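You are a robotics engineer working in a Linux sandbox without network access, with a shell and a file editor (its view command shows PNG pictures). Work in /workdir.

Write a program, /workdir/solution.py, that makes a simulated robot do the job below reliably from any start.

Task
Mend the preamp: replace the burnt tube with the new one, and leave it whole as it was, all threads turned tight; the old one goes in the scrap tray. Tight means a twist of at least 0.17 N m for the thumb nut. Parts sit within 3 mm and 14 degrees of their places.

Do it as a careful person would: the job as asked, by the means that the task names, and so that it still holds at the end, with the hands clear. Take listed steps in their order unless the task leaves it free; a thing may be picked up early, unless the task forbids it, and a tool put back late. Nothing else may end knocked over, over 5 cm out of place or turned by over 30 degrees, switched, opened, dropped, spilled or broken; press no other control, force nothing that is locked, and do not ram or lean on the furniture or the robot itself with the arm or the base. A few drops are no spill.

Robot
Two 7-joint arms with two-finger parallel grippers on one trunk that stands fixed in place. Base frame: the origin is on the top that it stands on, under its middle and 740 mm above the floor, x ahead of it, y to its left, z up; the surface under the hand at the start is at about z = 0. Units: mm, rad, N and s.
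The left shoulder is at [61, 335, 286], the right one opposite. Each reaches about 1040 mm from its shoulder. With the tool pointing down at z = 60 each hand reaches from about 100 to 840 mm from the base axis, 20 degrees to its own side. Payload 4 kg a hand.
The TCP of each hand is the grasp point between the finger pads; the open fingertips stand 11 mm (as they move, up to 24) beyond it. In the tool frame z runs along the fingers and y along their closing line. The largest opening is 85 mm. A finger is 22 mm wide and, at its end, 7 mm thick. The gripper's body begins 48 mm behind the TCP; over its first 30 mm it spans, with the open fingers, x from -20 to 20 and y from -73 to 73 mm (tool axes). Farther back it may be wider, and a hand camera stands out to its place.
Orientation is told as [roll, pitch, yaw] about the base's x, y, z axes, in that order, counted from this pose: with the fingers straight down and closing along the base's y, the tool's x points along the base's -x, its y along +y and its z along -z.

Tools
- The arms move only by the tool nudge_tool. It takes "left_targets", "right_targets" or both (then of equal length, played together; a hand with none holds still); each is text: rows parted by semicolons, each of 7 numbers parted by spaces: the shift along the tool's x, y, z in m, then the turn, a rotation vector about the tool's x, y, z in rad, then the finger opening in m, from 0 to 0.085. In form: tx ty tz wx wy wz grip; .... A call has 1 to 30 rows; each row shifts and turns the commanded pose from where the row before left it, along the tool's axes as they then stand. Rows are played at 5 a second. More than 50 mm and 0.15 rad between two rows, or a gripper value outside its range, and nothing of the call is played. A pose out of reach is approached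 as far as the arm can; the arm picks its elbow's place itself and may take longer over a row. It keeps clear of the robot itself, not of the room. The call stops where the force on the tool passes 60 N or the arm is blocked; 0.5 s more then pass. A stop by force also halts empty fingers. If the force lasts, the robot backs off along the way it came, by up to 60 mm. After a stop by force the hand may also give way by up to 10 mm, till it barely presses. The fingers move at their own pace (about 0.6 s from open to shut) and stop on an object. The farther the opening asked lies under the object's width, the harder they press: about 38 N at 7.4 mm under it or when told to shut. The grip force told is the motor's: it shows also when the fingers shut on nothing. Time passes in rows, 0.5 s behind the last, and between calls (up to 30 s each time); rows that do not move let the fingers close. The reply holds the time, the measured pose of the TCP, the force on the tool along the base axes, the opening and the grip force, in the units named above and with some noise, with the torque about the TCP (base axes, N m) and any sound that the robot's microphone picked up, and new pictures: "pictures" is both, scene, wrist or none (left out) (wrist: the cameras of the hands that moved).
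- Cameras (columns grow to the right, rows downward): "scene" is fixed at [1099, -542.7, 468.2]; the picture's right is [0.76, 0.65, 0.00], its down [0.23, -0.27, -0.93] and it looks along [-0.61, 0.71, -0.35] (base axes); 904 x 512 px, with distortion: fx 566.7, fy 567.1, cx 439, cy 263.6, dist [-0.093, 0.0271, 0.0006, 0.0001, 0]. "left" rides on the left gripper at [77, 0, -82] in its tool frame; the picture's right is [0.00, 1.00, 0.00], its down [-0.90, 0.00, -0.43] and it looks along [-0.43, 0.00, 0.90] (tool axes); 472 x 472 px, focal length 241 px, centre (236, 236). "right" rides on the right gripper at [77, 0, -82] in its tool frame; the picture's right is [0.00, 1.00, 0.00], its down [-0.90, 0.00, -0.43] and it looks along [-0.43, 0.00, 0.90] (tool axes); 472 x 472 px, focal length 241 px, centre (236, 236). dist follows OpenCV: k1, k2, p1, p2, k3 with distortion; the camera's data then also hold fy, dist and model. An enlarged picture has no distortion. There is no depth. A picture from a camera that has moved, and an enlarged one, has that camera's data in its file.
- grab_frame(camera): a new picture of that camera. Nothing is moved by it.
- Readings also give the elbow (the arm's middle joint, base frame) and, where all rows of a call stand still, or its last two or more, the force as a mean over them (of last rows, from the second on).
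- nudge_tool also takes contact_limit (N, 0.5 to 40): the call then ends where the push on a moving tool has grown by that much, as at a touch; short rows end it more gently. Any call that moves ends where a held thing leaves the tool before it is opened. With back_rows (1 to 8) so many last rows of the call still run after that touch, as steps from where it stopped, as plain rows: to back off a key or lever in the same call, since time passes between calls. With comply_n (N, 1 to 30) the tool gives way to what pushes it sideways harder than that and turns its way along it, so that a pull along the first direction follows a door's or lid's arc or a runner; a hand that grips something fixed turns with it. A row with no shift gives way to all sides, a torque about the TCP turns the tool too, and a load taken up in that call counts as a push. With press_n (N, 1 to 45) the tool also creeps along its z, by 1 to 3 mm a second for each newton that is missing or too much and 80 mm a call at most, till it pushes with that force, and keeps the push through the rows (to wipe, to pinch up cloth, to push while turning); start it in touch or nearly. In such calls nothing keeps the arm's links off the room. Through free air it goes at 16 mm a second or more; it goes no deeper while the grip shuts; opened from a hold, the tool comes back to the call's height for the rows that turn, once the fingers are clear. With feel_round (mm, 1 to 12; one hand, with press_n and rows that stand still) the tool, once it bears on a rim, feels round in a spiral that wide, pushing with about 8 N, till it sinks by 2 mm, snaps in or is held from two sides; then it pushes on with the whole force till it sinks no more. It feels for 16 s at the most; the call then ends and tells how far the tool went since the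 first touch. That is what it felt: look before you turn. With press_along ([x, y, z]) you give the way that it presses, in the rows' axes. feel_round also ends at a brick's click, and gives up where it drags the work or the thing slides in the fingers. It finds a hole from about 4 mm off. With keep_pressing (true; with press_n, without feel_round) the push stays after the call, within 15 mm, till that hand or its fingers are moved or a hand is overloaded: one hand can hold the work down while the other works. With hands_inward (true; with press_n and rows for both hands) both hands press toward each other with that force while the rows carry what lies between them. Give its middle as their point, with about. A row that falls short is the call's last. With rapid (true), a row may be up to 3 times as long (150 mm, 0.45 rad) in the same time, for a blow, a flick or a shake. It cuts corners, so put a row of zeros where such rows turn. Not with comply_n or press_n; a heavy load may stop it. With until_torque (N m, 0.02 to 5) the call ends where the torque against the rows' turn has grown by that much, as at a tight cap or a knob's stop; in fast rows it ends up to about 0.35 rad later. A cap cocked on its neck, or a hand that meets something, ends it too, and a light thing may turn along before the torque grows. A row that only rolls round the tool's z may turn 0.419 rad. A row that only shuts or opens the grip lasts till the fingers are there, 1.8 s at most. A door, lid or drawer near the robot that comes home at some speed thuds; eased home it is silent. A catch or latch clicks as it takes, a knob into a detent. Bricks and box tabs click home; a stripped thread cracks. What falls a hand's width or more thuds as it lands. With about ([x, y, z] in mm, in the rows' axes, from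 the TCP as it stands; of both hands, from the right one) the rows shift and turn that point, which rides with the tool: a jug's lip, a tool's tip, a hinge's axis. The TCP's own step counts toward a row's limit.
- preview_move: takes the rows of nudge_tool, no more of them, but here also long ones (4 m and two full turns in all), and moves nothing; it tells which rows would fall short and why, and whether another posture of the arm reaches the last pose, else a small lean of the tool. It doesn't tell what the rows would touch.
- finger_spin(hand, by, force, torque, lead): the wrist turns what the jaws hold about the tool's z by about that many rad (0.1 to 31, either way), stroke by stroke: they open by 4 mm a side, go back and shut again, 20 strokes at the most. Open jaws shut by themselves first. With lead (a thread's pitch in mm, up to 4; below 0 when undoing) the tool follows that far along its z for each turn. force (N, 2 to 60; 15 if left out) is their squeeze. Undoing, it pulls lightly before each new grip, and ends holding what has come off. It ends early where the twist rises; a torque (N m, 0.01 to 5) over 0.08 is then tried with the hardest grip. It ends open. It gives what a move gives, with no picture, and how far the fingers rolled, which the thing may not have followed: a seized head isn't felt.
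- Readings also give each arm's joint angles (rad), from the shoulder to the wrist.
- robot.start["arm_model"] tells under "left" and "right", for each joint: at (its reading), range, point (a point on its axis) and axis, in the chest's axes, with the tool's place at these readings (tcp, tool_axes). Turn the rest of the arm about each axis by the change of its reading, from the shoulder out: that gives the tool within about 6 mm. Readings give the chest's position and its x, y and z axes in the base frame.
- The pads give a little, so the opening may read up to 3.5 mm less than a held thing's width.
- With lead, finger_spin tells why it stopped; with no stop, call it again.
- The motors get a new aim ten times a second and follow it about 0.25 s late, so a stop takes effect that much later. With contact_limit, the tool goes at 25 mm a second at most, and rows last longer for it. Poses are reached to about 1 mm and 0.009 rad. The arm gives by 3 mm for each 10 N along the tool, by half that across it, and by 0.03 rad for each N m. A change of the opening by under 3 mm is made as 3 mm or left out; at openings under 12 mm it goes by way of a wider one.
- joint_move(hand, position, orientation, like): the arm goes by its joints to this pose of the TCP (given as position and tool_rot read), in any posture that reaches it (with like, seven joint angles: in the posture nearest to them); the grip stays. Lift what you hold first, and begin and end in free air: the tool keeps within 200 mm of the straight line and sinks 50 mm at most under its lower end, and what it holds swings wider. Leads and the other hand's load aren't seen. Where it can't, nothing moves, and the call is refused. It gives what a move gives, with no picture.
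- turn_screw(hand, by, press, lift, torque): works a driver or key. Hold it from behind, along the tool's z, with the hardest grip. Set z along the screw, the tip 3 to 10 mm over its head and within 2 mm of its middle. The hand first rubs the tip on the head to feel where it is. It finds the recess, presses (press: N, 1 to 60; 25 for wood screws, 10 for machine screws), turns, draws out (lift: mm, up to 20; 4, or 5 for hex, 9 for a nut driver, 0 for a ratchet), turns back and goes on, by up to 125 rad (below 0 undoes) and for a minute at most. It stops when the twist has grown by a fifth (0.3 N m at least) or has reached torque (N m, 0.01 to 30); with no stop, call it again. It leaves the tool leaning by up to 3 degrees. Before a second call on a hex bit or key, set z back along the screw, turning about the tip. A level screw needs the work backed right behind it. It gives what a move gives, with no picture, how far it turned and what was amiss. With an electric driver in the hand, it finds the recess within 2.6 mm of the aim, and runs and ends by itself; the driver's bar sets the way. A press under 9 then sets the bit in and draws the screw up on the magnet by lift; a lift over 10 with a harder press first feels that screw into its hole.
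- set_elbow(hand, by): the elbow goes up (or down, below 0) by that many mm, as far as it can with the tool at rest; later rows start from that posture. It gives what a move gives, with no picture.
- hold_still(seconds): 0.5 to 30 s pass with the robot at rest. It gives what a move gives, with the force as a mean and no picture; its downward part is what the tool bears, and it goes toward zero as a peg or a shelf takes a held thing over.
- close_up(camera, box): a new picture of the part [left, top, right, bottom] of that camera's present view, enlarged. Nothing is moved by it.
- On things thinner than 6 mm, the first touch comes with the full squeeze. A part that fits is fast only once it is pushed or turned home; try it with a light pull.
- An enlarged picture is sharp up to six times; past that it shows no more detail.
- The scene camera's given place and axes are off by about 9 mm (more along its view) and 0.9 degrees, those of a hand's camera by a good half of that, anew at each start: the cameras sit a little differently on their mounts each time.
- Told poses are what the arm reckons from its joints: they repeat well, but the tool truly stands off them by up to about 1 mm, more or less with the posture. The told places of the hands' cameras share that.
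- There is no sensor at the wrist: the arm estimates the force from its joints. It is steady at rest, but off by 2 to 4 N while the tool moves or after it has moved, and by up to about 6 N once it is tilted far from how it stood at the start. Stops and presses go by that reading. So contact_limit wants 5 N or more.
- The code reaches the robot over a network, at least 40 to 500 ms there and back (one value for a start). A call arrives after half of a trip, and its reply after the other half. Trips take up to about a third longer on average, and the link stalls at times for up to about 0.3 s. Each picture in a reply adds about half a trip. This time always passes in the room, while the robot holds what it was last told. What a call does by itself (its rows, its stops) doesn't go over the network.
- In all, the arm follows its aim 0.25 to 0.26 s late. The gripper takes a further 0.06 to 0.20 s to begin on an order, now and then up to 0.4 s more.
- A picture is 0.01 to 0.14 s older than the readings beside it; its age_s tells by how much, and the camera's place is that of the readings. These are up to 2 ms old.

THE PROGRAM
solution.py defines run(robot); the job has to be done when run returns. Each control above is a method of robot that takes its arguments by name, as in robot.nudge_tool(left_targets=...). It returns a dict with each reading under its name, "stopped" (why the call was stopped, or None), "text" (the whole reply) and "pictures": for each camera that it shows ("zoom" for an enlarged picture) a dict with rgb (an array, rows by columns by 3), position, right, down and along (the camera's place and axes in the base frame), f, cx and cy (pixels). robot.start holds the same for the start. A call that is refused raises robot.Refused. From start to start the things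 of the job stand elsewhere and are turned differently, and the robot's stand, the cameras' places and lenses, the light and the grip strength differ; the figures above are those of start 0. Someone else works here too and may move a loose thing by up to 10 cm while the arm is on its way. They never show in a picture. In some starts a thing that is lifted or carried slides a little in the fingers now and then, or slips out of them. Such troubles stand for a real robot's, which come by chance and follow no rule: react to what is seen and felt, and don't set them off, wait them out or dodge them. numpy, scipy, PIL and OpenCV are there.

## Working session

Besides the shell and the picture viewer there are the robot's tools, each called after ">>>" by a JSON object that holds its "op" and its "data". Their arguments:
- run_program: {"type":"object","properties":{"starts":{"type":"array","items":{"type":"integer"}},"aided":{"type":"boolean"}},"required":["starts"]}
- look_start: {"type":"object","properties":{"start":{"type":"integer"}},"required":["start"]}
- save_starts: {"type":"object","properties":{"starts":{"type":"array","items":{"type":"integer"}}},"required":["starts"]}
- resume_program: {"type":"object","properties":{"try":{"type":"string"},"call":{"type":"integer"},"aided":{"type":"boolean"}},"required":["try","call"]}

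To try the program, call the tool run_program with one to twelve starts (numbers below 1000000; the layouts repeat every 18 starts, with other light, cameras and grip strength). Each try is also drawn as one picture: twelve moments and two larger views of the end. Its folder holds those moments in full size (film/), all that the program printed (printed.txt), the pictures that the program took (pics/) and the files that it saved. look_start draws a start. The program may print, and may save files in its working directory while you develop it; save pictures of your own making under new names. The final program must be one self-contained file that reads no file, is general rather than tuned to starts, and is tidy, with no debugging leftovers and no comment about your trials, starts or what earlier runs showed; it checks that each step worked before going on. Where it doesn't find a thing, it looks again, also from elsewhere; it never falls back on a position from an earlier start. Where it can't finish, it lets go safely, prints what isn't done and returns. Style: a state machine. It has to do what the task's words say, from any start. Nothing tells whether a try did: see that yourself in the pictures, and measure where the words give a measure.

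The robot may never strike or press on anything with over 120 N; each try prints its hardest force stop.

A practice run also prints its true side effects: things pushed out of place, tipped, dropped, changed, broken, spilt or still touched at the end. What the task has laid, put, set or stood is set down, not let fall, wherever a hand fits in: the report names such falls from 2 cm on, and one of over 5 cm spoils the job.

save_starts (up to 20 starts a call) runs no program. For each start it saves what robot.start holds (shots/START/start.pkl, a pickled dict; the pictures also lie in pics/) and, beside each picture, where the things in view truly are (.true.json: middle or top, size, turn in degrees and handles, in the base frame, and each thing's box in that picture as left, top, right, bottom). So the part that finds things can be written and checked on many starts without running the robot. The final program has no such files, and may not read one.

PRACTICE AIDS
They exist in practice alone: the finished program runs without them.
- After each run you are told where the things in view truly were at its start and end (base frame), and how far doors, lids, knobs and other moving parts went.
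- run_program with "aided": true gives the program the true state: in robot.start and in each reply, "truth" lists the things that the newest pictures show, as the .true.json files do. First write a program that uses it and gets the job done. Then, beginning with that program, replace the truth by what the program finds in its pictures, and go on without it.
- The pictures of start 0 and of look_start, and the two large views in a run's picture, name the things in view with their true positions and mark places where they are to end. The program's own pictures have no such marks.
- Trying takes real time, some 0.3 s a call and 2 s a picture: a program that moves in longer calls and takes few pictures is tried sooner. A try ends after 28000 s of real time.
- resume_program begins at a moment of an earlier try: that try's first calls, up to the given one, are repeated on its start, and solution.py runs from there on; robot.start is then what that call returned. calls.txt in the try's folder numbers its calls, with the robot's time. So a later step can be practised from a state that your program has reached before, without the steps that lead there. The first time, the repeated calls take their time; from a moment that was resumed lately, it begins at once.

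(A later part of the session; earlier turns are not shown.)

```bash
cd /workdir/dev && cat geometry.py vision.py
```

```text
import collections
import functools
import itertools
import math
import re

import cv2
import numpy as np
from scipy.ndimage import map_coordinates
from scipy.spatial.transform import Rotation

UP = np.array([0.0, 0.0, 1.0])
DOWN = np.diag([-1.0, 1.0, -1.0])


def vec(*values):
    return np.array(values, float)


def unit(v):
    return np.asarray(v, float) / np.linalg.norm(v)


def turn(rotvec):
    return Rotation.from_rotvec(rotvec).as_matrix()


def rotvec(matrix):
    return Rotation.from_matrix(matrix).as_rotvec()


def yawed(angle):
    return turn([0.0, 0.0, angle])


def heading(angle):
    return vec(math.cos(angle), math.sin(angle), 0.0)


def bearing(v):
    return math.atan2(v[1], v[0])


def wrap(angle):
    return (angle + math.pi) % (2 * math.pi) - math.pi


def at_height(p, z):
    return vec(p[0], p[1], z)


def axes(x, z):
    """The frame with this z axis whose x axis is nearest to x."""
    z = unit(z)
    x = unit(x - np.dot(x, z) * z)
    return np.column_stack([x, np.cross(z, x), z])


def hand_down(camera_bearing):
    """The tool pointing down, with its camera standing out toward this bearing."""
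    return axes(heading(camera_bearing), -UP)


class Frame:
    """A place and three axes."""

    def __init__(self, p, R):
        self.p, self.R = np.array(p, float), R

    def __call__(self, *point):
        return self.p + self.R @ vec(*point)

    def out(self, points):
        return self.p + np.asarray(points, float) @ self.R.T

    def into(self, points):
        return (np.asarray(points, float) - self.p) @ self.R

    def __matmul__(self, other):
        return Frame(self.out(other.p), self.R @ other.R)

    def inverse(self):
        return Frame(-self.p @ self.R, self.R.T)

    def lifted(self, height):
        return Frame(self.p + height * UP, self.R)

    def moved(self, shift, spin=(0.0, 0.0, 0.0)):
        return Frame(self(*shift), self.R @ turn(spin))

    @property
    def yaw(self):
        return bearing(self.R[:, 0])


def level(x, y, z, yaw):
    return Frame(vec(x, y, z), yawed(yaw))


ORIGIN = level(0, 0, 0, 0)


def near_by(frame, distance, first_bearing=0.0):
    """The frame, and six more shifted level from it in opposite pairs."""
    shifts = [distance * heading(first_bearing + k * math.pi / 3) for k in (0, 3, 1, 4, 2, 5)]
    return [frame] + [Frame(frame.p + shift, frame.R) for shift in shifts]


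class Box:
    def __init__(self, frame, low, high):
        self.frame, self.low, self.high = frame, vec(*low), vec(*high)

    def distance(self, points):
        """Signed distance of points from the box."""
        local = self.frame.into(points)
        gap = np.maximum(self.low - local, local - self.high)
        return np.linalg.norm(np.maximum(gap, 0), axis=-1) + np.minimum(gap.max(axis=-1), 0)

    def points(self, pitch):
        """A lattice of points over the box."""
        spans = [np.linspace(a, b, 2 + int((b - a) / pitch)) for a, b in zip(self.low, self.high)]
        return self.frame.out(np.stack(np.meshgrid(*spans), axis=-1).reshape(-1, 3))

    def hides(self, eye, points, margin=0.0):
        """Which points lie behind the box as seen from the eye."""
        start = self.frame.into(eye)
        ray = self.frame.into(points) - start + 1e-9
        a, b = (self.low - margin - start) / ray, (self.high + margin - start) / ray
        enter, leave = np.minimum(a, b).max(axis=-1), np.maximum(a, b).min(axis=-1)
        return (enter < leave) & (enter < 1) & (leave > 0)


def finger_length(opening):
    """How far the fingertips stand beyond the TCP."""
    return float(np.interp(opening, [0, 25, 50, 70, 85], [24.0, 23.5, 20.5, 16.0, 11.0]))


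def gripper_boxes(tool, opening):
    half, tip = opening / 2, finger_length(opening)
    boxes = [Box(tool, (-38, -45, -300), (38, 45, -75)), Box(tool, (-20, -40, -80), (20, 40, -47))]
    for near, far, width, back, front in ((half, half + 7.5, 11, tip - 38, tip),
                                          (half, half + 13, 8, tip - 38, tip - 9),
                                          (half, half + 22, 14, tip - 55, tip - 30),
                                          (12, 52 + half / 2, 20, -80, tip - 54)):
        boxes += [Box(tool, (-width, near, back), (width, far, front)),
                  Box(tool, (-width, -far, back), (width, -near, front))]
    return boxes


@functools.lru_cache(maxsize=None)
def hand_points(opening):
    """Points all over the gripper, its camera and its fittings, in the tool's frame."""
    body, palm, *fingers = gripper_boxes(ORIGIN, opening)
    fittings = [Box(ORIGIN, (62, -18, -112), (98, 18, -72)), Box(ORIGIN, (-58, -22, -128), (-38, 22, -78)),
                Box(ORIGIN, (38, -35, -180), (85, 35, -145))]
    return np.vstack([box.points(45.0) for box in [body] + fittings] + [box.points(14.0) for box in fingers[:4]]
                     + [box.points(25.0) for box in fingers[4:] + [palm]])


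# ---------------------------------------------------------------- pictures and edge fitting

CAMERA_AT = vec(77.0, 0.0, -82.0)
CAMERA_AXES = axes(vec(0.0, 1.0, 0.0), vec(-0.4305, 0.0, 0.9026))
BRIGHT, DARK, ANY = unit([1, 1, 1]), unit([-1, -1, -1]), np.zeros(3)
RED, COOL = unit([0.85, -0.45, -0.15]), vec(-2.0, 0.0, 2.0)

# Middle and spread of each paint in log brightness, warmth and redness.
PALETTE = {"brown": [(4.65, 0.48, 0.16), (0.45, 0.13, 0.08)],
           "wood": [(5.05, 0.50, -0.11), (0.40, 0.15, 0.08)],
           "cream": [(5.30, 0.12, -0.04), (0.28, 0.11, 0.07)],
           "white": [(5.58, 0.03, -0.02), (0.08, 0.10, 0.07)],
           "grey": [(4.55, 0.08, 0.02), (0.28, 0.14, 0.08)],
           "black": [(3.75, 0.02, 0.02), (0.40, 0.16, 0.10)],
           "red": [(4.85, 0.76, 0.60), (0.45, 0.25, 0.18)],
           "brass": [(5.05, 1.05, -0.42), (0.45, 0.35, 0.20)]}


class View:
    """A hand camera's picture, placed by the tool's pose and the camera's mount."""

    def __init__(self, picture, tool, opening, mount, gain):
        self.image = picture["rgb"].astype(np.float32)
        self.f, self.centre = picture["f"], vec(picture["cx"], picture["cy"]) - 0.5
        self.tool, self.gripper, self.gain, self.blurs = tool, gripper_boxes(tool, opening), gain, {}
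        self.place(mount)

    def place(self, mount):
        self.camera = Frame(self.tool(*(CAMERA_AT + mount[:3])),
                            self.tool.R @ turn(mount[3:]) @ CAMERA_AXES)
        self.eye = self.camera.p

    def project(self, points):
        local = self.camera.into(points)
        return self.centre + self.f * local[..., :2] / np.maximum(local[..., 2:], 1.0)

    def scale(self, point):
        """Pixels for each millimetre at a point."""
        return self.f / max(self.camera.into(point)[2], 1.0)

    def shows(self, points, boxes=(), margin=1.5):
        pixels = self.project(points)
        seen = ((pixels > 2) & (pixels < vec(*self.image.shape[1::-1]) - 3)).all(axis=-1)
        seen &= self.camera.into(points)[..., 2] > 20
        for box in self.gripper + list(boxes):
            seen &= ~box.hides(self.eye, points, margin)
        return seen

    def blurred(self, sigma):
        sigma = round(sigma, 1)
        if sigma not in self.blurs:
            self.blurs[sigma] = cv2.GaussianBlur(self.image, (0, 0), sigma)
        return self.blurs[sigma]

    def colours(self, points, sigma=0.7):
        return sample(self.blurred(sigma), self.project(points))


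def sample(image, pixels):
    """Interpolated values of an image at an array of (column, row) places."""
    flat = pixels.reshape(-1, 2)
    planes = [map_coordinates(plane, flat.T[::-1], order=1, mode="nearest")
              for plane in np.moveaxis(np.atleast_3d(image), 2, 0)]
    return np.stack(planes, axis=-1).reshape(pixels.shape[:-1] + (-1,))


class Edges:
    """Model edge points, each with its piece of the edge and a direction toward the inner side."""

    def __init__(self, points, along, inward, contrast, seen=True):
        self.points = points
        self.along, self.inward, self.contrast = (np.broadcast_to(a, points.shape)
                                                  for a in (along, inward, contrast))
        self.seen = np.broadcast_to(seen, len(points)).copy()

    @staticmethod
    def joined(*parts):
        return Edges(*(np.concatenate([getattr(part, name) for part in parts])
                       for name in ("points", "along", "inward", "contrast", "seen")))

    def behind(self, view, boxes):
        """Drops the points that these boxes hide."""
        sight = view.eye - self.points
        lifted = self.points + 3.0 * sight / np.linalg.norm(sight, axis=1, keepdims=True)
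        for box in boxes:
            self.seen &= ~box.hides(view.eye, lifted, 0.7)
        return self

    def behind_ball(self, view, centre, radius):
        """Drops the points that a ball hides."""
        sight = self.points - view.eye
        share = sight @ (centre - view.eye) / (sight ** 2).sum(axis=1)
        self.seen &= (share > 1) | (np.linalg.norm(view.eye + share[:, None] * sight - centre, axis=1) > radius)
        return self

    def normals(self, view):
        """Their places in a picture, and the unit normals that point to the inner side there."""
        pixels = view.project(self.points)
        along = view.project(self.points + 0.1 * self.along) - pixels
        normals = along[:, ::-1] * vec(-1, 1) / (np.linalg.norm(along, axis=1, keepdims=True) + 1e-9)
        side = ((view.project(self.points + 0.1 * self.inward) - pixels) * normals).sum(axis=1)
        return pixels, normals * np.where(side < 0, -1, 1)[:, None]


def segment(a, b, inner, contrast, count, seen=True):
    share = (np.arange(count)[:, None] + 1) / (count + 1)
    return Edges(a + share * (b - a), (b - a) / count, unit(inner - (a + b) / 2), contrast, seen)


def ring(frame, radius, height, contrast, count=40):
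    """A circle round a frame's z axis."""
    angle = np.arange(count) * 2 * math.pi / count
    radial = np.outer(np.cos(angle), frame.R[:, 0]) + np.outer(np.sin(angle), frame.R[:, 1])
    along = np.cross(frame.R[:, 2], radial) * radius * angle[1]
    return Edges(frame(0, 0, height) + radius * radial, along, -radial, contrast)


def rim(view, frame, radius, height, end, contrast, count=40):
    """The part of a cylinder's upper (end=1) or lower (-1) rim that lies on its silhouette."""
    edges = ring(frame, radius, height, contrast, count)
    sight = edges.points - view.eye
    wall_seen = (sight * edges.inward).sum(axis=1) > 0
    face_seen = end * (sight @ frame.R[:, 2]) < 0
    edges.seen &= wall_seen != face_seen
    edges.inward = edges.inward - end * frame.R[:, 2]
    return edges


def flanks(view, frame, radius, low, high, contrast, count=8):
    """The two straight sides of a cylinder's silhouette."""
    eye = frame.into(view.eye)
    spread = math.acos(min(radius / math.hypot(*eye[:2]), 1.0))
    parts = []
    for angle in (bearing(eye) - spread, bearing(eye) + spread):
        x, y, _ = radius * heading(angle)
        parts.append(segment(frame(x, y, low), frame(x, y, high), frame(0, 0, (low + high) / 2), contrast, count))
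    return Edges.joined(*parts)


def dome(view, frame, radius, height, contrast, count=24):
    """The silhouette of a half ball on a frame's z axis."""
    sight = frame(0, 0, height) - view.eye
    share = radius ** 2 / (sight @ sight)
    facing = Frame(frame(0, 0, height) - share * sight, axes(frame.R @ vec(0.1, 0.2, 1.0), sight))
    edges = ring(facing, radius * math.sqrt(max(1 - share, 0.01)), 0.0, contrast, count)
    edges.seen &= frame.into(edges.points)[:, 2] > height
    return edges


def rectangle(frame, low, high, height, contrast, pitch=10.0, inset=0.0):
    """A level outline; inset leaves out rounded corners."""
    corners = [frame(x, y, height) for x, y in (low, (high[0], low[1]), high, (low[0], high[1]))]
    parts = []
    for a, b in zip(corners, corners[1:] + corners[:1]):
        cut = inset * unit(b - a)
        count = max(1, round(np.linalg.norm(b - a) / pitch + 0.01))
        parts.append(segment(a + cut, b - cut, np.mean(corners, axis=0), contrast, count))
    return Edges.joined(*parts)


def silhouette(view, box, contrast, pitch=10.0):
    """The edges of a box that part a seen face from an unseen one."""
    eye, corners = box.frame.into(view.eye), (box.low, box.high)
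    middle = box.frame.out((box.low + box.high) / 2)
    facing = (eye < box.low, eye > box.high)
    parts = []
    for k, i, j in ((0, 1, 2), (1, 2, 0), (2, 0, 1)):
        for s, t in ((0, 0), (0, 1), (1, 0), (1, 1)):
            ends = np.array(corners)
            ends[:, i], ends[:, j] = corners[s][i], corners[t][j]
            count = max(1, round((box.high[k] - box.low[k]) / pitch + 0.01))
            parts.append(segment(*box.frame.out(ends), middle, contrast, count, facing[s][i] != facing[t][j]))
    return Edges.joined(*parts)


def edge_offsets(view, edges, reach):
    """For each model point: its pixel, its normal, the way to the best edge on it, and that edge's step."""
    pixels, normals = edges.normals(view)
    reach = max(reach * view.scale(edges.points.mean(axis=0)), 2.0)
    pace = max(reach / 12, 0.35)
    sigma = max(pace, view.f / 1100, 0.6)
    offsets = np.arange(-math.ceil(reach / pace) - 2, math.ceil(reach / pace) + 3) * pace
    lines = pixels[:, None] + offsets[:, None] * normals[:, None]
    image, aside = view.blurred(sigma), 2 * sigma * normals[:, None, ::-1] * vec(-1, 1)
    profile = sum(sample(image, lines + k * aside) for k in (-1, 0, 1)) / 3
    slope = np.gradient(profile, axis=1) / pace * 2.5 * math.hypot(sigma, 0.8)
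    step = np.where(edges.contrast.any(axis=1)[:, None], (slope * edges.contrast[:, None]).sum(axis=2),
                    np.linalg.norm(slope, axis=2))
    peak = (step[:, 1:-1] >= step[:, :-2]) & (step[:, 1:-1] > step[:, 2:])
    merit = peak * np.sqrt(np.clip(step[:, 1:-1], 0, None)) * np.exp(-(offsets[1:-1] / reach) ** 2)
    best, rows = merit.argmax(axis=1) + 1, np.arange(len(pixels))
    before, top, after = (step[rows, best + k] for k in (-1, 0, 1))
    fine = np.clip(0.5 * (after - before) / np.maximum(2 * top - before - after, 1e-6), -0.5, 0.5)
    seen = edges.seen & view.shows(edges.points)
    return pixels, normals, offsets[best] + fine * pace, top * (merit.max(axis=1) > 0), seen, reach


def fit(views, outline, guess, spread, reaches, least_step=10.0):
    """Draws a model's outline onto the pictures' edges; gives its parameters and the share that fits."""
    guess, spread = np.array(guess, float), np.array(spread, float)
    state, share = np.zeros(len(guess)), 0.0
    for reach in reaches:
        slopes, misses, weights, bands = [], [], [], []
        for view in views:
            edges = outline(guess + state * spread, view)
            pixels, normals, miss, step, seen, band = edge_offsets(view, edges, reach)
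            columns = [((view.project(outline(guess + (state + nudge) * spread, view).points) - pixels)
                        * normals).sum(axis=1) / 1e-3 for nudge in np.eye(len(guess)) * 1e-3]
            slopes.append(np.column_stack(columns)[seen])
            misses.append(miss[seen])
            weights.append(np.clip(step[seen] / least_step - 0.5, 0, 1))
            bands.append(np.full(seen.sum(), band))
        slopes, misses, weights, bands = map(np.concatenate, (slopes, misses, weights, bands))
        if len(misses) < 12:
            return guess, 0.0
        change = np.zeros(len(guess))
        for width in (1.0, 0.6, 0.4, 0.3, 0.3):
            left = misses - slopes @ change
            trust = weights / (1 + (left / (width * bands)) ** 2) ** 2 / (0.5 * bands) ** 2
            change = np.linalg.solve(slopes.T @ (trust[:, None] * slopes) + np.eye(len(guess)),
                                     slopes.T @ (trust * misses) - state)
        state += change
        share = float(np.mean(weights * (abs(misses - slopes @ change) < 0.5 * bands)))
    return guess + state * spread, share


def support(view, edges, reach, least_step=10.0):
    """How many pixels of an outline the picture bears out, less a share of those it does not."""
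    pixels, _, miss, step, seen, band = edge_offsets(view, edges, reach)
    lengths = np.linalg.norm(view.project(edges.points + edges.along) - pixels, axis=1)
    borne = np.clip(step / least_step / 2, 0, 1) * (abs(miss) < 0.5 * band)
    return float((lengths * (borne - 0.35))[seen].sum())


def paints(colours):
    """How likely each colour is each paint of the palette, along a new last axis."""
    red, green, blue = np.moveaxis(np.log(colours + 15), -1, 0)
    shade = np.stack([(red + green + blue) / 3, red - blue, red - 2 * green + blue], axis=-1)
    centres, spreads = np.moveaxis(np.array(list(PALETTE.values())), 1, 0)
    odds = np.exp(-0.5 * (((shade[..., None, :] - centres) / spreads) ** 2).sum(axis=-1)) + 1e-5
    return odds / odds.sum(axis=-1, keepdims=True)


def likeness(chances, names):
    """From -1 to 1: whether these are the named paints, or with "not" in front any others."""
    names = names.split()
    value = 2 * chances[..., [name in names for name in PALETTE]].sum(axis=-1) - 1
    return -value if names[0] == "not" else value


def search(views, patches, middle, radius, pitch, yaws, boxes=(), count=3):
    """Level frames near a place at which a pattern of painted patches best matches, best first."""
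    inner = math.ceil(radius / pitch)
    margin = math.ceil(max(np.hypot(*points.T[:2]).max() for points, _ in patches) / pitch) + 1
    span = np.arange(-inner - margin, inner + margin + 1) * pitch
    grid = np.stack(np.meshgrid(middle[0] + span, middle[1] + span, [0.0], indexing="ij"), axis=-1)[:, :, 0]
    size, scores = 2 * inner + 1, np.zeros((len(yaws), 2 * inner + 1, 2 * inner + 1))
    for points, names in patches:
        plane, total, number = grid + points[0, 2] * UP, 0.0, 0
        for view in views:
            blur = max(0.5, 0.35 * pitch * view.scale(at_height(middle, points[0, 2])))
            seen = view.shows(plane, boxes)
            total, number = total + seen * likeness(paints(view.gain * view.colours(plane, blur)), names), number + seen
        match = total / np.maximum(number, 1) / len(points) / len(patches)
        for score, yaw in zip(scores, yaws):
            for i, j, _ in np.round(points @ yawed(yaw).T / pitch).astype(int) + margin:
                score += match[i:i + size, j:j + size]
    found = []
    for _ in range(count):
        k, i, j = np.unravel_index(scores.argmax(), scores.shape)
        found.append((level(*grid[i + margin, j + margin], yaws[k]), float(scores[k, i, j])))
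        near = margin // 2 + 1
        scores[:, max(i - near, 0):i + near + 1, max(j - near, 0):j + near + 1] = -1
    return found
```

```bash
cd /workdir/dev && cat things.py
```

```text
# ---------------------------------------------------------------- the things of the job

BOARD_TOP, DECK, BLOCK_TOP = 9.0, 63.0, 25.0
STUD_SPAN, STUD_TOP, SOCKET_SPAN, SOCKET_TOP = 94.0, 80.0, 25.0, 66.0
FLANGE, CAGE_HEIGHT, NUT_HEIGHT = 3.0, 86.0, 15.0
BASE_RADIUS, BASE_HEIGHT, GLASS_RADIUS, GLASS_HEIGHT = 15.3, 20.0, 14.0, 58.5
TUBE_HEIGHT, SPIGOT = 71.5, 12.0
NUT_GAP, TUBE_GAP, CAGE_GAP, WIDE_OPEN = 32.0, 37.0, 68.0, 85.0
SQUARE = math.pi / 2
BOARD_COLOUR = vec(154, 106, 87)


def patch(low, high, z, pitch):
    """Level points that fill a rectangle."""
    return np.unique(Box(ORIGIN, (*low, z), (*high, z)).points(pitch), axis=0)


def border(low, high, z, pitch):
    return rectangle(ORIGIN, low, high, z, ANY, pitch).points


def circle(radius, z, count):
    return ring(ORIGIN, radius, z, ANY, count).points


def side_grasp(slant, camera, depth, along):
    """The tool in a round thing's frame, coming from its x side at a slant to the axis.

    The camera stands toward the thing's top (1) or foot (-1). The fingertips end this deep
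    beyond the axis, short of the far side, so the thing can be laid down.
    """
    sine, cosine = math.sin(slant), math.cos(slant)
    return Frame((23.5 * sine + 11 * abs(cosine) - depth, 0, along),
                 axes(camera * vec(-cosine, 0, sine), vec(-sine, 0, -cosine)))


class Thing:
    """Something on the bench: its shape, where it was last seen, and how far the job is with it."""
    size, width, height = 50.0, None, 0.0
    floors, grain, turns = [BOARD_TOP], 4.0, np.radians(np.arange(0, 180, 7.5))
    survey_height, least_score, least_share, good_share = 240.0, 0.3, 0.5, 0.76
    spread, reaches = (4, 4, 0, 0, 0, 0.1), (6, 4, 2.5, 1.5, 1, 0.7)
    play, tilts, tries = None, [0.0], 14

    def __init__(self, name, status=None):
        self.name, self.status, self.frame = name, status, None

    def middle(self, frame):
        box = self.boxes(frame)[0]
        return frame.out((box.low + box.high) / 2)

    def points(self, frame, pitch=25.0):
        return np.vstack([box.points(pitch) for box in self.boxes(frame)])

    def span(self, grasp):
        """Its width between the fingers in this grasp."""
        return self.width

    def gap(self, grasp, leeway=9.5):
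        return min(self.span(grasp) + leeway, WIDE_OPEN)

    def variants(self, frame):
        """Frames that a rough search may confuse with this one."""
        return [frame]

    def resting(self, spot, floor):
        """Its frame when it rests at a level frame that the search has found; floor tells the heights there."""
        return spot.lifted(floor(spot.p) + self.height)


class Preamp(Thing):
    """Its frame lies at table height midway between the studs, with x toward the knobs."""
    size = 170.0
    turns = np.radians(np.arange(0, 360, 6.0))

    def boxes(self, frame):
        return [Box(frame, (-119.8, -124.6, BOARD_TOP), (49.8, 124.6, DECK)),
                Box(frame, (-116, -112, DECK), (-62, 112, 114)),
                Box(frame, (50, -112, 22), (65, -58, 50))]

    def edges(self, view, frame):
        chassis, *fittings = self.boxes(frame)
        return silhouette(view, chassis, BRIGHT, 7.0).behind(view, fittings)

    def pattern(self, z):
        return [(border((-45, -116), (42, 116), z + DECK, 25.0), "cream white wood"),
                (np.vstack([patch((-102, y), (-78, y + 44), z + 110, 22.0) for y in (-95, 48)]), "grey black"),
                (border((-145, -150), (80, 150), z + 30, 25.0), "brown red")]

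    def stud(self, side):
        return self.frame.moved((0, side * STUD_SPAN, STUD_TOP))

    def socket(self, side):
        return self.frame.moved((0, side * SOCKET_SPAN, SOCKET_TOP))


class Cage(Thing):
    """Its frame lies in the middle of its foot, with y along the flanges."""
    size, width, grain, floors, good_share = 120.0, 50.0, 6.0, [BOARD_TOP, DECK], 0.85
    play, tilts = (3, 0.3, 3, 0.005, 0.04, 0.01), [-0.1, 0.0, 0.1]

    def boxes(self, frame):
        return [Box(frame, (-25, -55, 0), (25, 55, CAGE_HEIGHT)), Box(frame, (-14, -108, 0), (14, 108, FLANGE))]

    def edges(self, view, frame):
        body, flanges = self.boxes(frame)
        return Edges.joined(silhouette(view, body, DARK + COOL / 2, 8.0).behind(view, [flanges]),
                            silhouette(view, flanges, DARK + COOL / 2, 4.0).behind(view, [body]))

    @staticmethod
    def top_grasps(lean=0.0):
        """Grasps across its top with the camera toward either end."""
        middle = (0, 0, CAGE_HEIGHT - 10 + 10 * max(lean - 0.3, 0))
        return [Frame(middle, hand_down(end) @ turn((0, lean, 0))) for end in (SQUARE, -SQUARE)]

    def pattern(self, z):
        grille, around = patch((-21, -51), (21, 51), z + CAGE_HEIGHT, 10.0), border((-23, -117), (23, 117), z, 7.0)
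        return [(grille, "black grey"), (grille, "black grey brown"),
                (around[abs(around[:, 1]) > 100], "not black grey"),
                (np.vstack([patch((-10, y), (10, y + 30), z + FLANGE, 10.0) for y in (-104, 74)]), "black grey")]


class Nut(Thing):
    """Its frame lies in the middle of its top face; the other face has a collar."""
    size, width, height = 24.0, 24.6, NUT_HEIGHT
    floors, grain, turns, survey_height = [BOARD_TOP, DECK], 3.0, [0.0], 190.0
    least_score, good_share, reaches = 0.38, 0.9, (3.5, 2.5, 1.5, 1, 0.6, 0.4)
    spread, play = (4, 4, 4, 0.15, 0.15, 0), (2, 0.3, 1, 0, 0.05, 0)

    def __init__(self, name, status, side):
        super().__init__(name, status)
        self.side = side

    @property
    def astray(self):
        return self.status in ("lost", "loose")

    @property
    def tries(self):
        return 200 if self.astray else 14

    @property
    def least_share(self):
        return 0.65 if self.astray else 0.5

    def boxes(self, frame):
        return [Box(frame, (-12.5, -12.5, -NUT_HEIGHT), (12.5, 12.5, 0))]

    def edges(self, view, frame):
        eye = unit(frame.into(view.eye) + 6 * UP)[2]
        top = Edges.joined(ring(frame, 12.05, 0.0, ANY), ring(frame, 3.33, 0.0, DARK, 32))
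        if not self.astray and frame.R[2, 2] > 0.9:
            return top
        foot = Edges.joined(ring(frame, 12.05, -12.0, ANY), ring(frame, 8.4, -NUT_HEIGHT, ANY),
                            ring(frame, 4.1, -NUT_HEIGHT, ANY, 24))
        rims = [rim(view, frame, 12.4, -0.3, 1, ANY), rim(view, frame, 12.4, -11.7, -1, ANY),
                rim(view, frame, 8.4, -NUT_HEIGHT, -1, ANY)]
        for part, seen in zip([top, foot] + rims, (eye > 0.2, eye < -0.2, eye <= 0.2, eye >= -0.2, abs(eye) < 0.2)):
            part.seen &= seen
        return Edges.joined(top, foot, *rims, flanks(view, frame, 12.45, -11.5, -0.5, ANY, 6))

    @staticmethod
    def tipped(foot, tilt, yaw):
        """Its frame when it rests on a place with its axis tilted from upright toward a bearing."""
        R = yawed(yaw + math.pi) @ turn((0, -tilt, 0))
        return Frame(foot + (12.5 * math.sin(tilt) + 7.5 * abs(math.cos(tilt))) * UP + 7.5 * R[:, 2], R)

    def variants(self, frame):
        foot = frame.lifted(-NUT_HEIGHT)
        poses = [(0, 0), (math.pi, 0), *itertools.product([math.pi / 2], np.radians(np.arange(0, 360, 30)))]
        leaning = itertools.product((0.6, 2.5), np.radians(np.arange(0, 360, 45)))
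        spots = near_by(foot, 4.0) + near_by(foot, 7.0, 0.5)[1:]
        return ([self.tipped(spot.p, *pose) for pose in poses for spot in spots]
                + [self.tipped(foot.p, *pose) for pose in leaning])

    def grasps(self, slants):
        """Side grasps, with their drawbacks, whose fingertips keep short of the farther face."""
        for slant, camera in itertools.product(slants, (1, -1)):
            clear = 23.5 * abs(math.cos(slant)) + 11 * math.sin(slant) + 1
            along = clear - NUT_HEIGHT if slant < 1.6 else -clear
            yield 0.5 * slants.index(slant), side_grasp(slant, camera, 11.4, along)

    def span(self, grasp):
        axial = min(abs(grasp.R[2, 1]), 1.0)
        return NUT_HEIGHT if axial > 0.99 else self.width * math.sqrt(1 - axial ** 2) + 11 * axial

    def tight_grasps(self):
        """Grasps from all sides with the pads' ends and edges, for a nut that lies close to something."""
        for slant, camera in itertools.product(np.linspace(0, math.pi, 17), (1, -1)):
            twists = (0, 0.45, -0.45, 0.85, -0.85, SQUARE) if math.sin(slant) > 0.8 else (0,)
            for twist, aside, beyond in itertools.product(twists, (0, 7, -7), (8, 3)):
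                middle = Frame((0, 0, -6.5), side_grasp(SQUARE, camera, 0, 0).R @ yawed(twist))
                grasp = middle.moved((0, 0, 0), (0, slant - SQUARE, 0)).moved((aside, 0, beyond - 23.5))
                yield 0.5 * (abs(aside) - beyond) + 2 * abs(math.sin(2 * twist)), grasp

    def pattern(self, z):
        return ([(circle(11.0, z + rise, 16), "brass") for rise in (NUT_HEIGHT, 0)]
                + [(circle(radius, z + NUT_HEIGHT / 2, 16), "not brass") for radius in (18.0, 24.0)])


class Stud(Thing):
    """Its frame lies in the middle of its tip."""
    size = 14.0

    @staticmethod
    def boxes(frame):
        return [Box(frame, (-3, -3, DECK - STUD_TOP), (3, 3, 0))]

    def edges(self, view, frame):
        return Edges.joined(ring(frame, 2.1, 0.0, BRIGHT, 24), flanks(view, frame, 3.0, -12.0, -3.0, BRIGHT))


class Tube(Thing):
    """Its frame lies under its base, with z toward the dome and x toward the key once that is seen."""
    size, width = 55.0, 28.0
    floors, turns = [BOARD_TOP, DECK], np.radians(np.arange(0, 360, 10.0))
    least_score, least_share = 0.35, 0.53
    spread, play, tilts = (1.5, 4, 4, 0.2, 0.06, 0), (3, 0.3, 3, 0.01, 0.1, 0.01), np.linspace(-0.3, 0.3, 7)
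    reaches, glass, cap = (6, 4, 2.5, 1.5, 1.3), COOL, DARK
    # Circles round the axis: radius, height, contrast toward the dome, and the steepness of sight that shows them.
    bands = [(BASE_RADIUS, BASE_HEIGHT, BRIGHT, -1, 0.45), (BASE_RADIUS, 18.3, DARK, 0.45, 1),
             (11.8, 19.0, BRIGHT, 0.75, 1), (12.3, 27.0, BRIGHT, -1, 1), (13.8, 53.5, DARK, -1, 1)]

    def boxes(self, frame):
        return [Box(frame, (-14.5, -14.5, 0), (14.5, 14.5, TUBE_HEIGHT)), Box(frame, (-6, -6, -SPIGOT), (6, 6, 0))]

    def edges(self, view, frame):
        eye = unit(frame.into(view.eye) - BASE_HEIGHT * UP)
        base, glass, cap = (COOL, self.glass, self.cap) if abs(frame.R[2, 2]) < 0.5 else (DARK, ANY, ANY)
        parts = [rim(view, frame, BASE_RADIUS, 0.0, -1, DARK, 32)]
        for radius, height, contrast, flattest, steepest in self.bands:
            arc = ring(frame, radius, height, contrast, 32)
            arc.seen &= (arc.inward @ frame.R @ unit(at_height(eye, 0)) < -0.4) & (flattest < eye[2] <= steepest)
            arc.inward = frame.R[:, 2] + (eye[2] > 0.45) * arc.inward
            parts.append(arc)
        return Edges.joined(Edges.joined(*parts).behind_ball(view, frame(0, 0, GLASS_HEIGHT), GLASS_RADIUS + 0.6),
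                            flanks(view, frame, BASE_RADIUS, 0.0, BASE_HEIGHT, base),
                            flanks(view, frame, GLASS_RADIUS, BASE_HEIGHT + 3, GLASS_HEIGHT, glass, 10),
                            dome(view, frame, GLASS_RADIUS, GLASS_HEIGHT, cap))

    def pattern(self, z):
        """A colourless body; its glints tell nothing where it lies on the pale chassis."""
        glass, pale = patch((-5, -7), (34, 7), z + 14, 5.0), "grey cream white" if z < DECK else "grey"
        return [(patch((-27, -11), (-12, 11), z + 14, 5.0), "black grey"), (glass, pale), (glass, "black " + pale),
                (border((-44, -20), (46, 20), z + 14, 6.0), "not black " + pale)]

    def variants(self, frame):
        flipped = frame.moved((0, 0, TUBE_HEIGHT - SPIGOT), (math.pi, 0, 0))
        shifts = [(0, 0), (0, -7), (0, 7), (4, 0), (-4, 0), (0, -14), (0, 14)]
        return [start.moved((0, across, along)) for start in (frame, flipped) for across, along in shifts]

    def resting(self, spot, floor):
        foot, top = (spot(x, 0, max(floor(spot.p), min(floor(spot(x, 0, 0)), BOARD_TOP)) + BASE_RADIUS)
                     for x in (-28, 28))
        return Frame((foot + top) / 2, axes(UP, top - foot)).moved((0, 0, (SPIGOT - TUBE_HEIGHT) / 2))

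    def keyed(self, view, frame):
        """The frame turned to the white stripe on the base, if the picture shows that."""
        angles = np.arange(0, 2 * math.pi, 2 * math.pi / 180)
        rings = np.array([frame.out(circle(BASE_RADIUS + 0.4, z, len(angles))) for z in (6, 9, 12, 15)])
        pale = np.median(view.colours(rings).min(axis=-1), axis=0)
        pale = (np.roll(pale, 1) + pale + np.roll(pale, -1)) / 3
        ridge = pale - np.maximum(np.roll(pale, 6), np.roll(pale, -6))
        facing = np.cos(angles - bearing(frame.into(view.eye))) > 0.5
        best = int(np.argmax(ridge * (facing & view.shows(rings).all(axis=0))))
        if ridge[best] < 28 or not facing[best]:
            return None
        steps = np.arange(-5, 6)
        weights = np.clip(pale[(best + steps) % len(angles)] - (pale[best] - ridge[best] / 2), 0, None)
        return frame.moved((0, 0, 0), (0, 0, angles[1] * (best + steps @ weights / weights.sum())))

    def span(self, grasp):
        return TUBE_HEIGHT + SPIGOT if abs(grasp.R[2, 1]) > 0.7 else self.width

    def grasps(self, slants):
        """Side grasps with their drawbacks; the pads bear best deep down on the middle of the glass."""
        for slant, camera, along in itertools.product(slants, (1, -1), (40, 46, 34, 52, 27, 20, 14, 8)):
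            for depth in (12.5, 5.0) if slant == SQUARE else (12.5,):
                grasp = side_grasp(slant, camera, depth, along)
                grasp.p[2] += grasp.p[0] / math.tan(slant)
                yield 0.1 * abs(along - 41) + 0.5 * slants.index(slant) + (12.5 - depth), grasp

    @staticmethod
    def end_grasps():
        """Grasps from the spigot to the dome, which need no room beside the tube."""
        for side, lean in itertools.product((1, -1), (0.0, 0.3, -0.3, 0.6, -0.6)):
            middle = Frame((0, 0, (TUBE_HEIGHT - SPIGOT) / 2 - 0.8), yawed(lean) @ axes(vec(0, side, 0), vec(-1, 0, 0)))
            yield 3 * abs(lean), middle.moved((0, 0, 4 - finger_length(WIDE_OPEN)))


class BurntTube(Tube):
    """Its glass is sooty and its mirror has turned white."""
    glass, cap, good_share = DARK, ANY, 0.62
    play, tilts = (3, 0.3, 3, 0.01, 0.02, 0.01), [0.0]
    bands = [(BASE_RADIUS, 18.3, DARK, 0.45, 1), (GLASS_RADIUS, 56.0, BRIGHT, -1, 1)]

    def pattern(self, z):
        return [(patch((-27, -11), (-12, 11), z + 14, 5.0), "black grey"),
                (patch((-5, -9), (20, 9), z + 14, 5.0), "not white cream wood red"),
                (patch((30, -7), (36, 7), z + 14, 5.0), "white cream"),
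                (border((-44, -20), (46, 20), z + 14, 6.0), "not grey black")]


class Block(Thing):
    """The wooden holder on the board; its frame lies at the mouth of its hole."""
    size, least_score = 40.0, 0.55
    turns = np.radians(np.arange(0, 90, 7.5))

    def boxes(self, frame):
        return [Box(frame, (-25, -25, BOARD_TOP - BLOCK_TOP), (25, 25, 0))]

    def edges(self, view, frame):
        return Edges.joined(rectangle(frame, (-25, -25), (25, 25), 0.0, BRIGHT, 5.0), ring(frame, 11.0, 0.0, DARK, 24))

    def pattern(self, z):
        return [(border((-22, -22), (22, 22), BLOCK_TOP, 5.0), "wood cream white brass"),
                (circle(5.0, BLOCK_TOP, 6), "brown black grey"),
                (border((-30, -30), (30, 30), BLOCK_TOP, 6.0), "brown")]

    def resting(self, spot, floor):
        return spot.lifted(BLOCK_TOP)


class Tray(Thing):
    """Its frame lies in the middle of its floor, with x along its length."""
    size, height, grain, least_score, reaches = 85.0, 4.0, 5.0, 0.35, (6, 4, 2.5, 2)

    def boxes(self, frame):
        return [Box(frame, (-65, -50, -4), (65, 50, 0)),
                Box(frame, (-65, -50, 0), (-60, 50, 20)), Box(frame, (60, -50, 0), (65, 50, 20)),
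                Box(frame, (-65, -50, 0), (65, -45, 20)), Box(frame, (-65, 45, 0), (65, 50, 20))]

    def edges(self, view, frame):
        return rectangle(frame, (-64.5, -49.2), (64.5, 49.2), 20.0, RED, 7.0, 10.0)

    def pattern(self, z):
        return [(border((-x, 15 - x), (x, x - 15), z + 22, 10.0), names)
                for x, names in ((55, "red"), (62, "red"), (67, "not red"), (74, "not red"))]


def lying(x, y, z, yaw):
    """The frame of a tube that lies with its middle here and its dome toward this bearing."""
    return Frame(vec(x, y, z), axes(UP, heading(yaw))).moved((0, 0, (SPIGOT - TUBE_HEIGHT) / 2))
```

```bash
cd /workdir/dev && cat arm.py
```

```text
# ---------------------------------------------------------------- the arms

class Trouble(Exception):
    """A step did not work out; the state machine picks up from where things now are."""


Posture = collections.namedtuple("Posture", "stretch bend roll lean forearm")


class Rig:
    """The robot, its newest readings and what it has heard."""

    def __init__(self, robot):
        self.robot, self.readings, self.sounds = robot, dict(robot.start), []
        self.arms = [Arm(self, "right", -1.0), Arm(self, "left", 1.0)]

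    def call(self, name, **arguments):
        try:
            reply = getattr(self.robot, name)(**arguments)
        except self.robot.Refused as refusal:
            for arm in self.arms:
                arm.aim = arm.tool
            raise Trouble(f"{name} was refused: {refusal}") from refusal
        self.readings.update(reply)
        self.sounds += re.findall("pop|snap", str(reply.get("heard", "")))
        return reply

    def listen(self):
        """The pops and snaps of tubes leaving and taking their sockets since it was last asked."""
        sounds, self.sounds = self.sounds, []
        return sounds


class Arm:
    UPPER, FORE, HAND = 421.0, 314.5, 310.0

    def __init__(self, rig, side, sign):
        self.rig, self.side, self.sign = rig, side, sign
        self.shoulder = vec(61.0, 335.0 * sign, 286.0)
        self.home = Frame((520.0, 490.0 * sign, 350.0), hand_down(0.0))
        self.lens = rig.readings["pictures"][side]
        self.mount, self.gain = np.zeros(6), np.ones(3)
        self.aim, self.grip = self.tool, min(WIDE_OPEN, self.opening)
        self.load = self.hold = self.span = self.target = None
        self.regrasp = False

    def read(self, name):
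        return self.rig.readings[self.side + "_" + name]

    @property
    def tool(self):
        return Frame(self.read("position"), Rotation.from_euler("xyz", self.read("tool_rot")).as_matrix() @ DOWN)

    @property
    def opening(self):
        return self.read("opening")

    def carrying(self, place):
        """The tool's pose that has the load at this place."""
        return place @ self.hold.inverse()

    # Reach

    def posture(self, pose):
        """How the arm stands at this pose with its elbow up."""
        span = pose(0, 0, -self.HAND) - self.shoulder
        stretch = np.linalg.norm(span)
        cosine = (self.FORE ** 2 + stretch ** 2 - self.UPPER ** 2) / (2 * self.FORE * stretch)
        fore = turn(unit(np.cross(UP, span)) * math.acos(np.clip(cosine, -1, 1))) @ unit(span)
        hinge = np.cross(fore, pose.R[:, 2])
        roll = self.sign * math.atan2(-hinge @ pose.R[:, 0], -hinge @ pose.R[:, 1])
        lean = (span - self.FORE * fore) @ heading(bearing(span)) / self.UPPER
        return Posture(stretch, math.acos(np.clip(fore @ pose.R[:, 2], -1, 1)), roll, lean, fore)

    def ease(self, *poses, passing=False):
        """How far the hardest of these poses lies within reach, roughly in mm.

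        A pose to work at also keeps off the wrist's stop and off an upright upper arm.
        """
        margins = []
        for stretch, bend, roll, lean, _ in map(self.posture, poses):
            margins += [722 - stretch, stretch - 280, 200 * (1.97 - bend), 200 * (bend - 0.25)]
            margins += [] if passing else [200 * (2.95 - abs(roll)), 200 * (lean - 0.1)]
        return min(margins)

    def raised(self, pose, height):
        """The pose lifted toward this height as far as the arm reaches, drawn in a little if need be."""
        for lift in np.arange(height - pose.p[2], 0, -10.0):
            lifted = pose.lifted(lift)
            inward = 1.2 * max(self.posture(lifted).stretch - 720, 0)
            lifted.p -= inward * heading(bearing(pose.p - self.shoulder))
            if inward < 6 + 0.25 * lift and self.ease(lifted, passing=True) > 0:
                return lifted
        return pose

    def vantage(self, point, distance, roll=0.0):
        """A pose that points at a place from above, leaning no more than the reach asks."""
        away = bearing(point - self.shoulder)
        for lean in np.arange(0, 1.0, 0.15):
            R = turn(lean * np.cross(heading(away), UP)) @ hand_down(away + roll)
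            pose = Frame(point - distance * R[:, 2], R)
            if self.ease(pose) > 10:
                break
        return pose

    def room(self, pose, opening, boxes, extra=None):
        """The least gap between these boxes and the hand, the forearm and extra points of the tool."""
        points = hand_points(round(opening))
        if extra is not None:
            points = np.vstack([points, extra])
        slack = 0.04 * np.linalg.norm(points - vec(0, 0, 20), axis=1)
        forearm = pose(0, 0, -self.HAND) - np.outer([0, 80, 160, 240], self.posture(pose).forearm)
        points, slack = np.vstack([pose.out(points), forearm]), np.append(slack, [70] * 4)
        return min((box.distance(points) - slack).min() for box in boxes)

    # Rows

    def path(self, start, goal, step=35.0, arc=0.14):
        """Poses along a straight line, rolling the way round that spares the wrist's stop."""
        relative = start.R.T @ goal.R
        swing = np.cross(UP, relative[:, 2])
        swing *= math.acos(np.clip(relative[2, 2], -1, 1)) / max(np.linalg.norm(swing), 1e-9)
        twist = rotvec(turn(-swing) @ relative)[2]

        def between(share):
            return Frame(start.p + share * (goal.p - start.p), start.R @ turn(share * swing) @ yawed(share * twist))

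        at_start = np.linalg.norm(rotvec(start.R.T @ self.tool.R)) < 0.3
        roll = self.read("joint angles")[6] if at_start else 0.0
        for share in np.linspace(0, 1, 9):
            roll += wrap(self.posture(between(share)).roll - roll)
        if abs(roll) > math.pi + 0.1:
            twist -= self.sign * math.copysign(2 * math.pi, roll)
        count = math.ceil(max(np.linalg.norm(goal.p - start.p) / step,
                              math.hypot(np.linalg.norm(swing), twist) / arc, 1))
        return [between(k / count) for k in range(1, count + 1)]

    def row(self, pose):
        """One row toward a pose, rounded as the robot rounds it; the aim follows."""
        shift, spin = np.round(self.aim.into(pose.p), 1), np.round(rotvec(self.aim.R.T @ pose.R), 3)
        self.aim = self.aim.moved(shift, spin)
        return "%.4f %.4f %.4f %.3f %.3f %.3f %.4f" % (*(shift / 1000), *spin, self.grip / 1000)

    def line(self, goal, step=35.0, arc=0.14):
        return [self.row(pose) for pose in self.path(self.aim, goal, step, arc)]

    def roll(self, goal):
        """Quick rows round the tool's axis, which the robot allows only once that axis is lined up."""
        off = np.linalg.norm(self.aim.p - goal.p) + 200 * np.linalg.norm(self.aim.R[:, 2] - goal.R[:, 2])
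        rows = self.line(Frame(goal.p, axes(self.aim.R[:, 0], goal.R[:, 2]))) if off > 0.7 else []
        return rows + self.line(goal, arc=0.41)

    def rest(self, count=1, grip=None):
        self.grip = self.grip if grip is None else grip
        return [self.row(self.aim) for _ in range(count)]

    def play(self, rows, **options):
        """Plays rows and tells why they were stopped, if they were."""
        stopped = None
        while rows and not stopped:
            targets = {self.side + "_targets": "; ".join(rows[:30])}
            stopped, rows = self.rig.call("nudge_tool", **targets, **options)["stopped"], rows[30:]
        emptied = self.load and abs(self.opening - self.span) > 4.5
        if stopped or emptied:
            self.aim = self.tool
        if emptied:
            lost, self.load = self.load, None
            lost.frame, lost.status = self.tool @ self.hold, "lost"
            raise Trouble(f"the {lost.name} has left the fingers")
        return stopped

    # Moves

    def move(self, *poses, step=35.0):
        """Goes through free air and comes to rest; a second go takes out the drift of a long way."""
        for way, drift, slack in ((poses, 1.8, 15.0), (poses[-1:], 4.0, 4.0)):
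            stopped = self.play([row for pose in way for row in self.line(pose, step)] + self.rest(1))
            off = self.tool.inverse() @ poses[-1]
            miss = max(np.linalg.norm(off.p), 100 * np.linalg.norm(rotvec(off.R)))
            if not stopped and miss < drift:
                return
            self.aim = self.tool
            if stopped or miss > slack:
                break
        raise Trouble(f"the {self.side} hand did not get to its pose: {stopped or 'it fell short'}")

    def contorted(self):
        """Whether the shoulder has swung into a posture that would soon meet a stop."""
        swing, lean, twist = self.read("joint angles")[:3]
        return lean < 0 or max(abs(swing), abs(twist)) > 1.75

    def unwind(self):
        """Rises clear of everything and goes home by the joints, into the plain elbow-up posture."""
        self.aim = self.tool
        self.play(self.line(self.raised(self.aim, 400.0)) + self.rest(1))
        self.rig.call("joint_move", hand=self.side, position=self.home.lifted(50).p.tolist(),
                      orientation=[0.0, 0.0, math.pi], like=[-0.33, 0.6, 0.0, 0.9, 0.0, 1.6, 0.33])
        self.aim = self.tool
        self.move(self.home)

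    def settle(self, pose, tolerance=0.4):
        """Goes to a pose near by and trims off what the joints' friction leaves."""
        self.move(pose, step=10.0)
        for _ in range(4):
            off = pose.p - self.tool.p
            if np.hypot(*off[:2]) < tolerance:
                break
            self.play(self.line(Frame(self.aim.p + at_height(off, 0), self.aim.R)) + self.rest(1))

    def feel(self, height, limit=7.0, step=1.5):
        """Goes straight up or down by this much, and tells what stopped it, if anything did."""
        return self.play(self.line(self.aim.lifted(height), step), contact_limit=limit) or ""

        self.play(self.rest(1, opening) + self.rest(1))

    def seize(self, thing, target=None):
        """Shuts the fingers on a thing where it was last seen; with a target it is only to be set down there."""
        before, hold = self.grip, self.tool.inverse() @ thing.frame
        self.span = thing.span(hold.inverse())
        self.set_grip(max(self.span - 12, 0))
        if abs(self.opening - self.span) > 3.5:
            self.set_grip(before)
            raise Trouble(f"the fingers did not shut on the {thing.name}")
        hold.p[1] -= thing.middle(hold)[1]
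        self.load, self.hold, self.target, self.regrasp = thing, hold, target, False
        thing.frame, thing.status = None, "held"

    def release(self, opening, status):
        thing, self.load = self.load, None
        thing.frame, thing.status = self.tool @ self.hold, status
        self.set_grip(opening)

    # Pictures

    def view(self, picture):
        return View(picture, self.tool, self.opening, self.mount, self.gain)

    def look(self, point=None, radius=None):
        """A picture from this hand: all of it, or the part within a radius of a place."""
        if point is None:
            return self.view(self.rig.call("grab_frame", camera=self.side)["pictures"][self.side])
        whole = self.view(self.lens)
        size = min(whole.image.shape[:2])
        half = int(np.clip(radius * whole.scale(point), size / 12 + 1, size / 2))
        left, top = np.clip(whole.project(point) - half, 0, size - 2 * half).astype(int).tolist()
        box = [left, top, left + 2 * half, top + 2 * half]
        return self.view(self.rig.call("close_up", camera=self.side, box=box)["pictures"]["zoom"])
```

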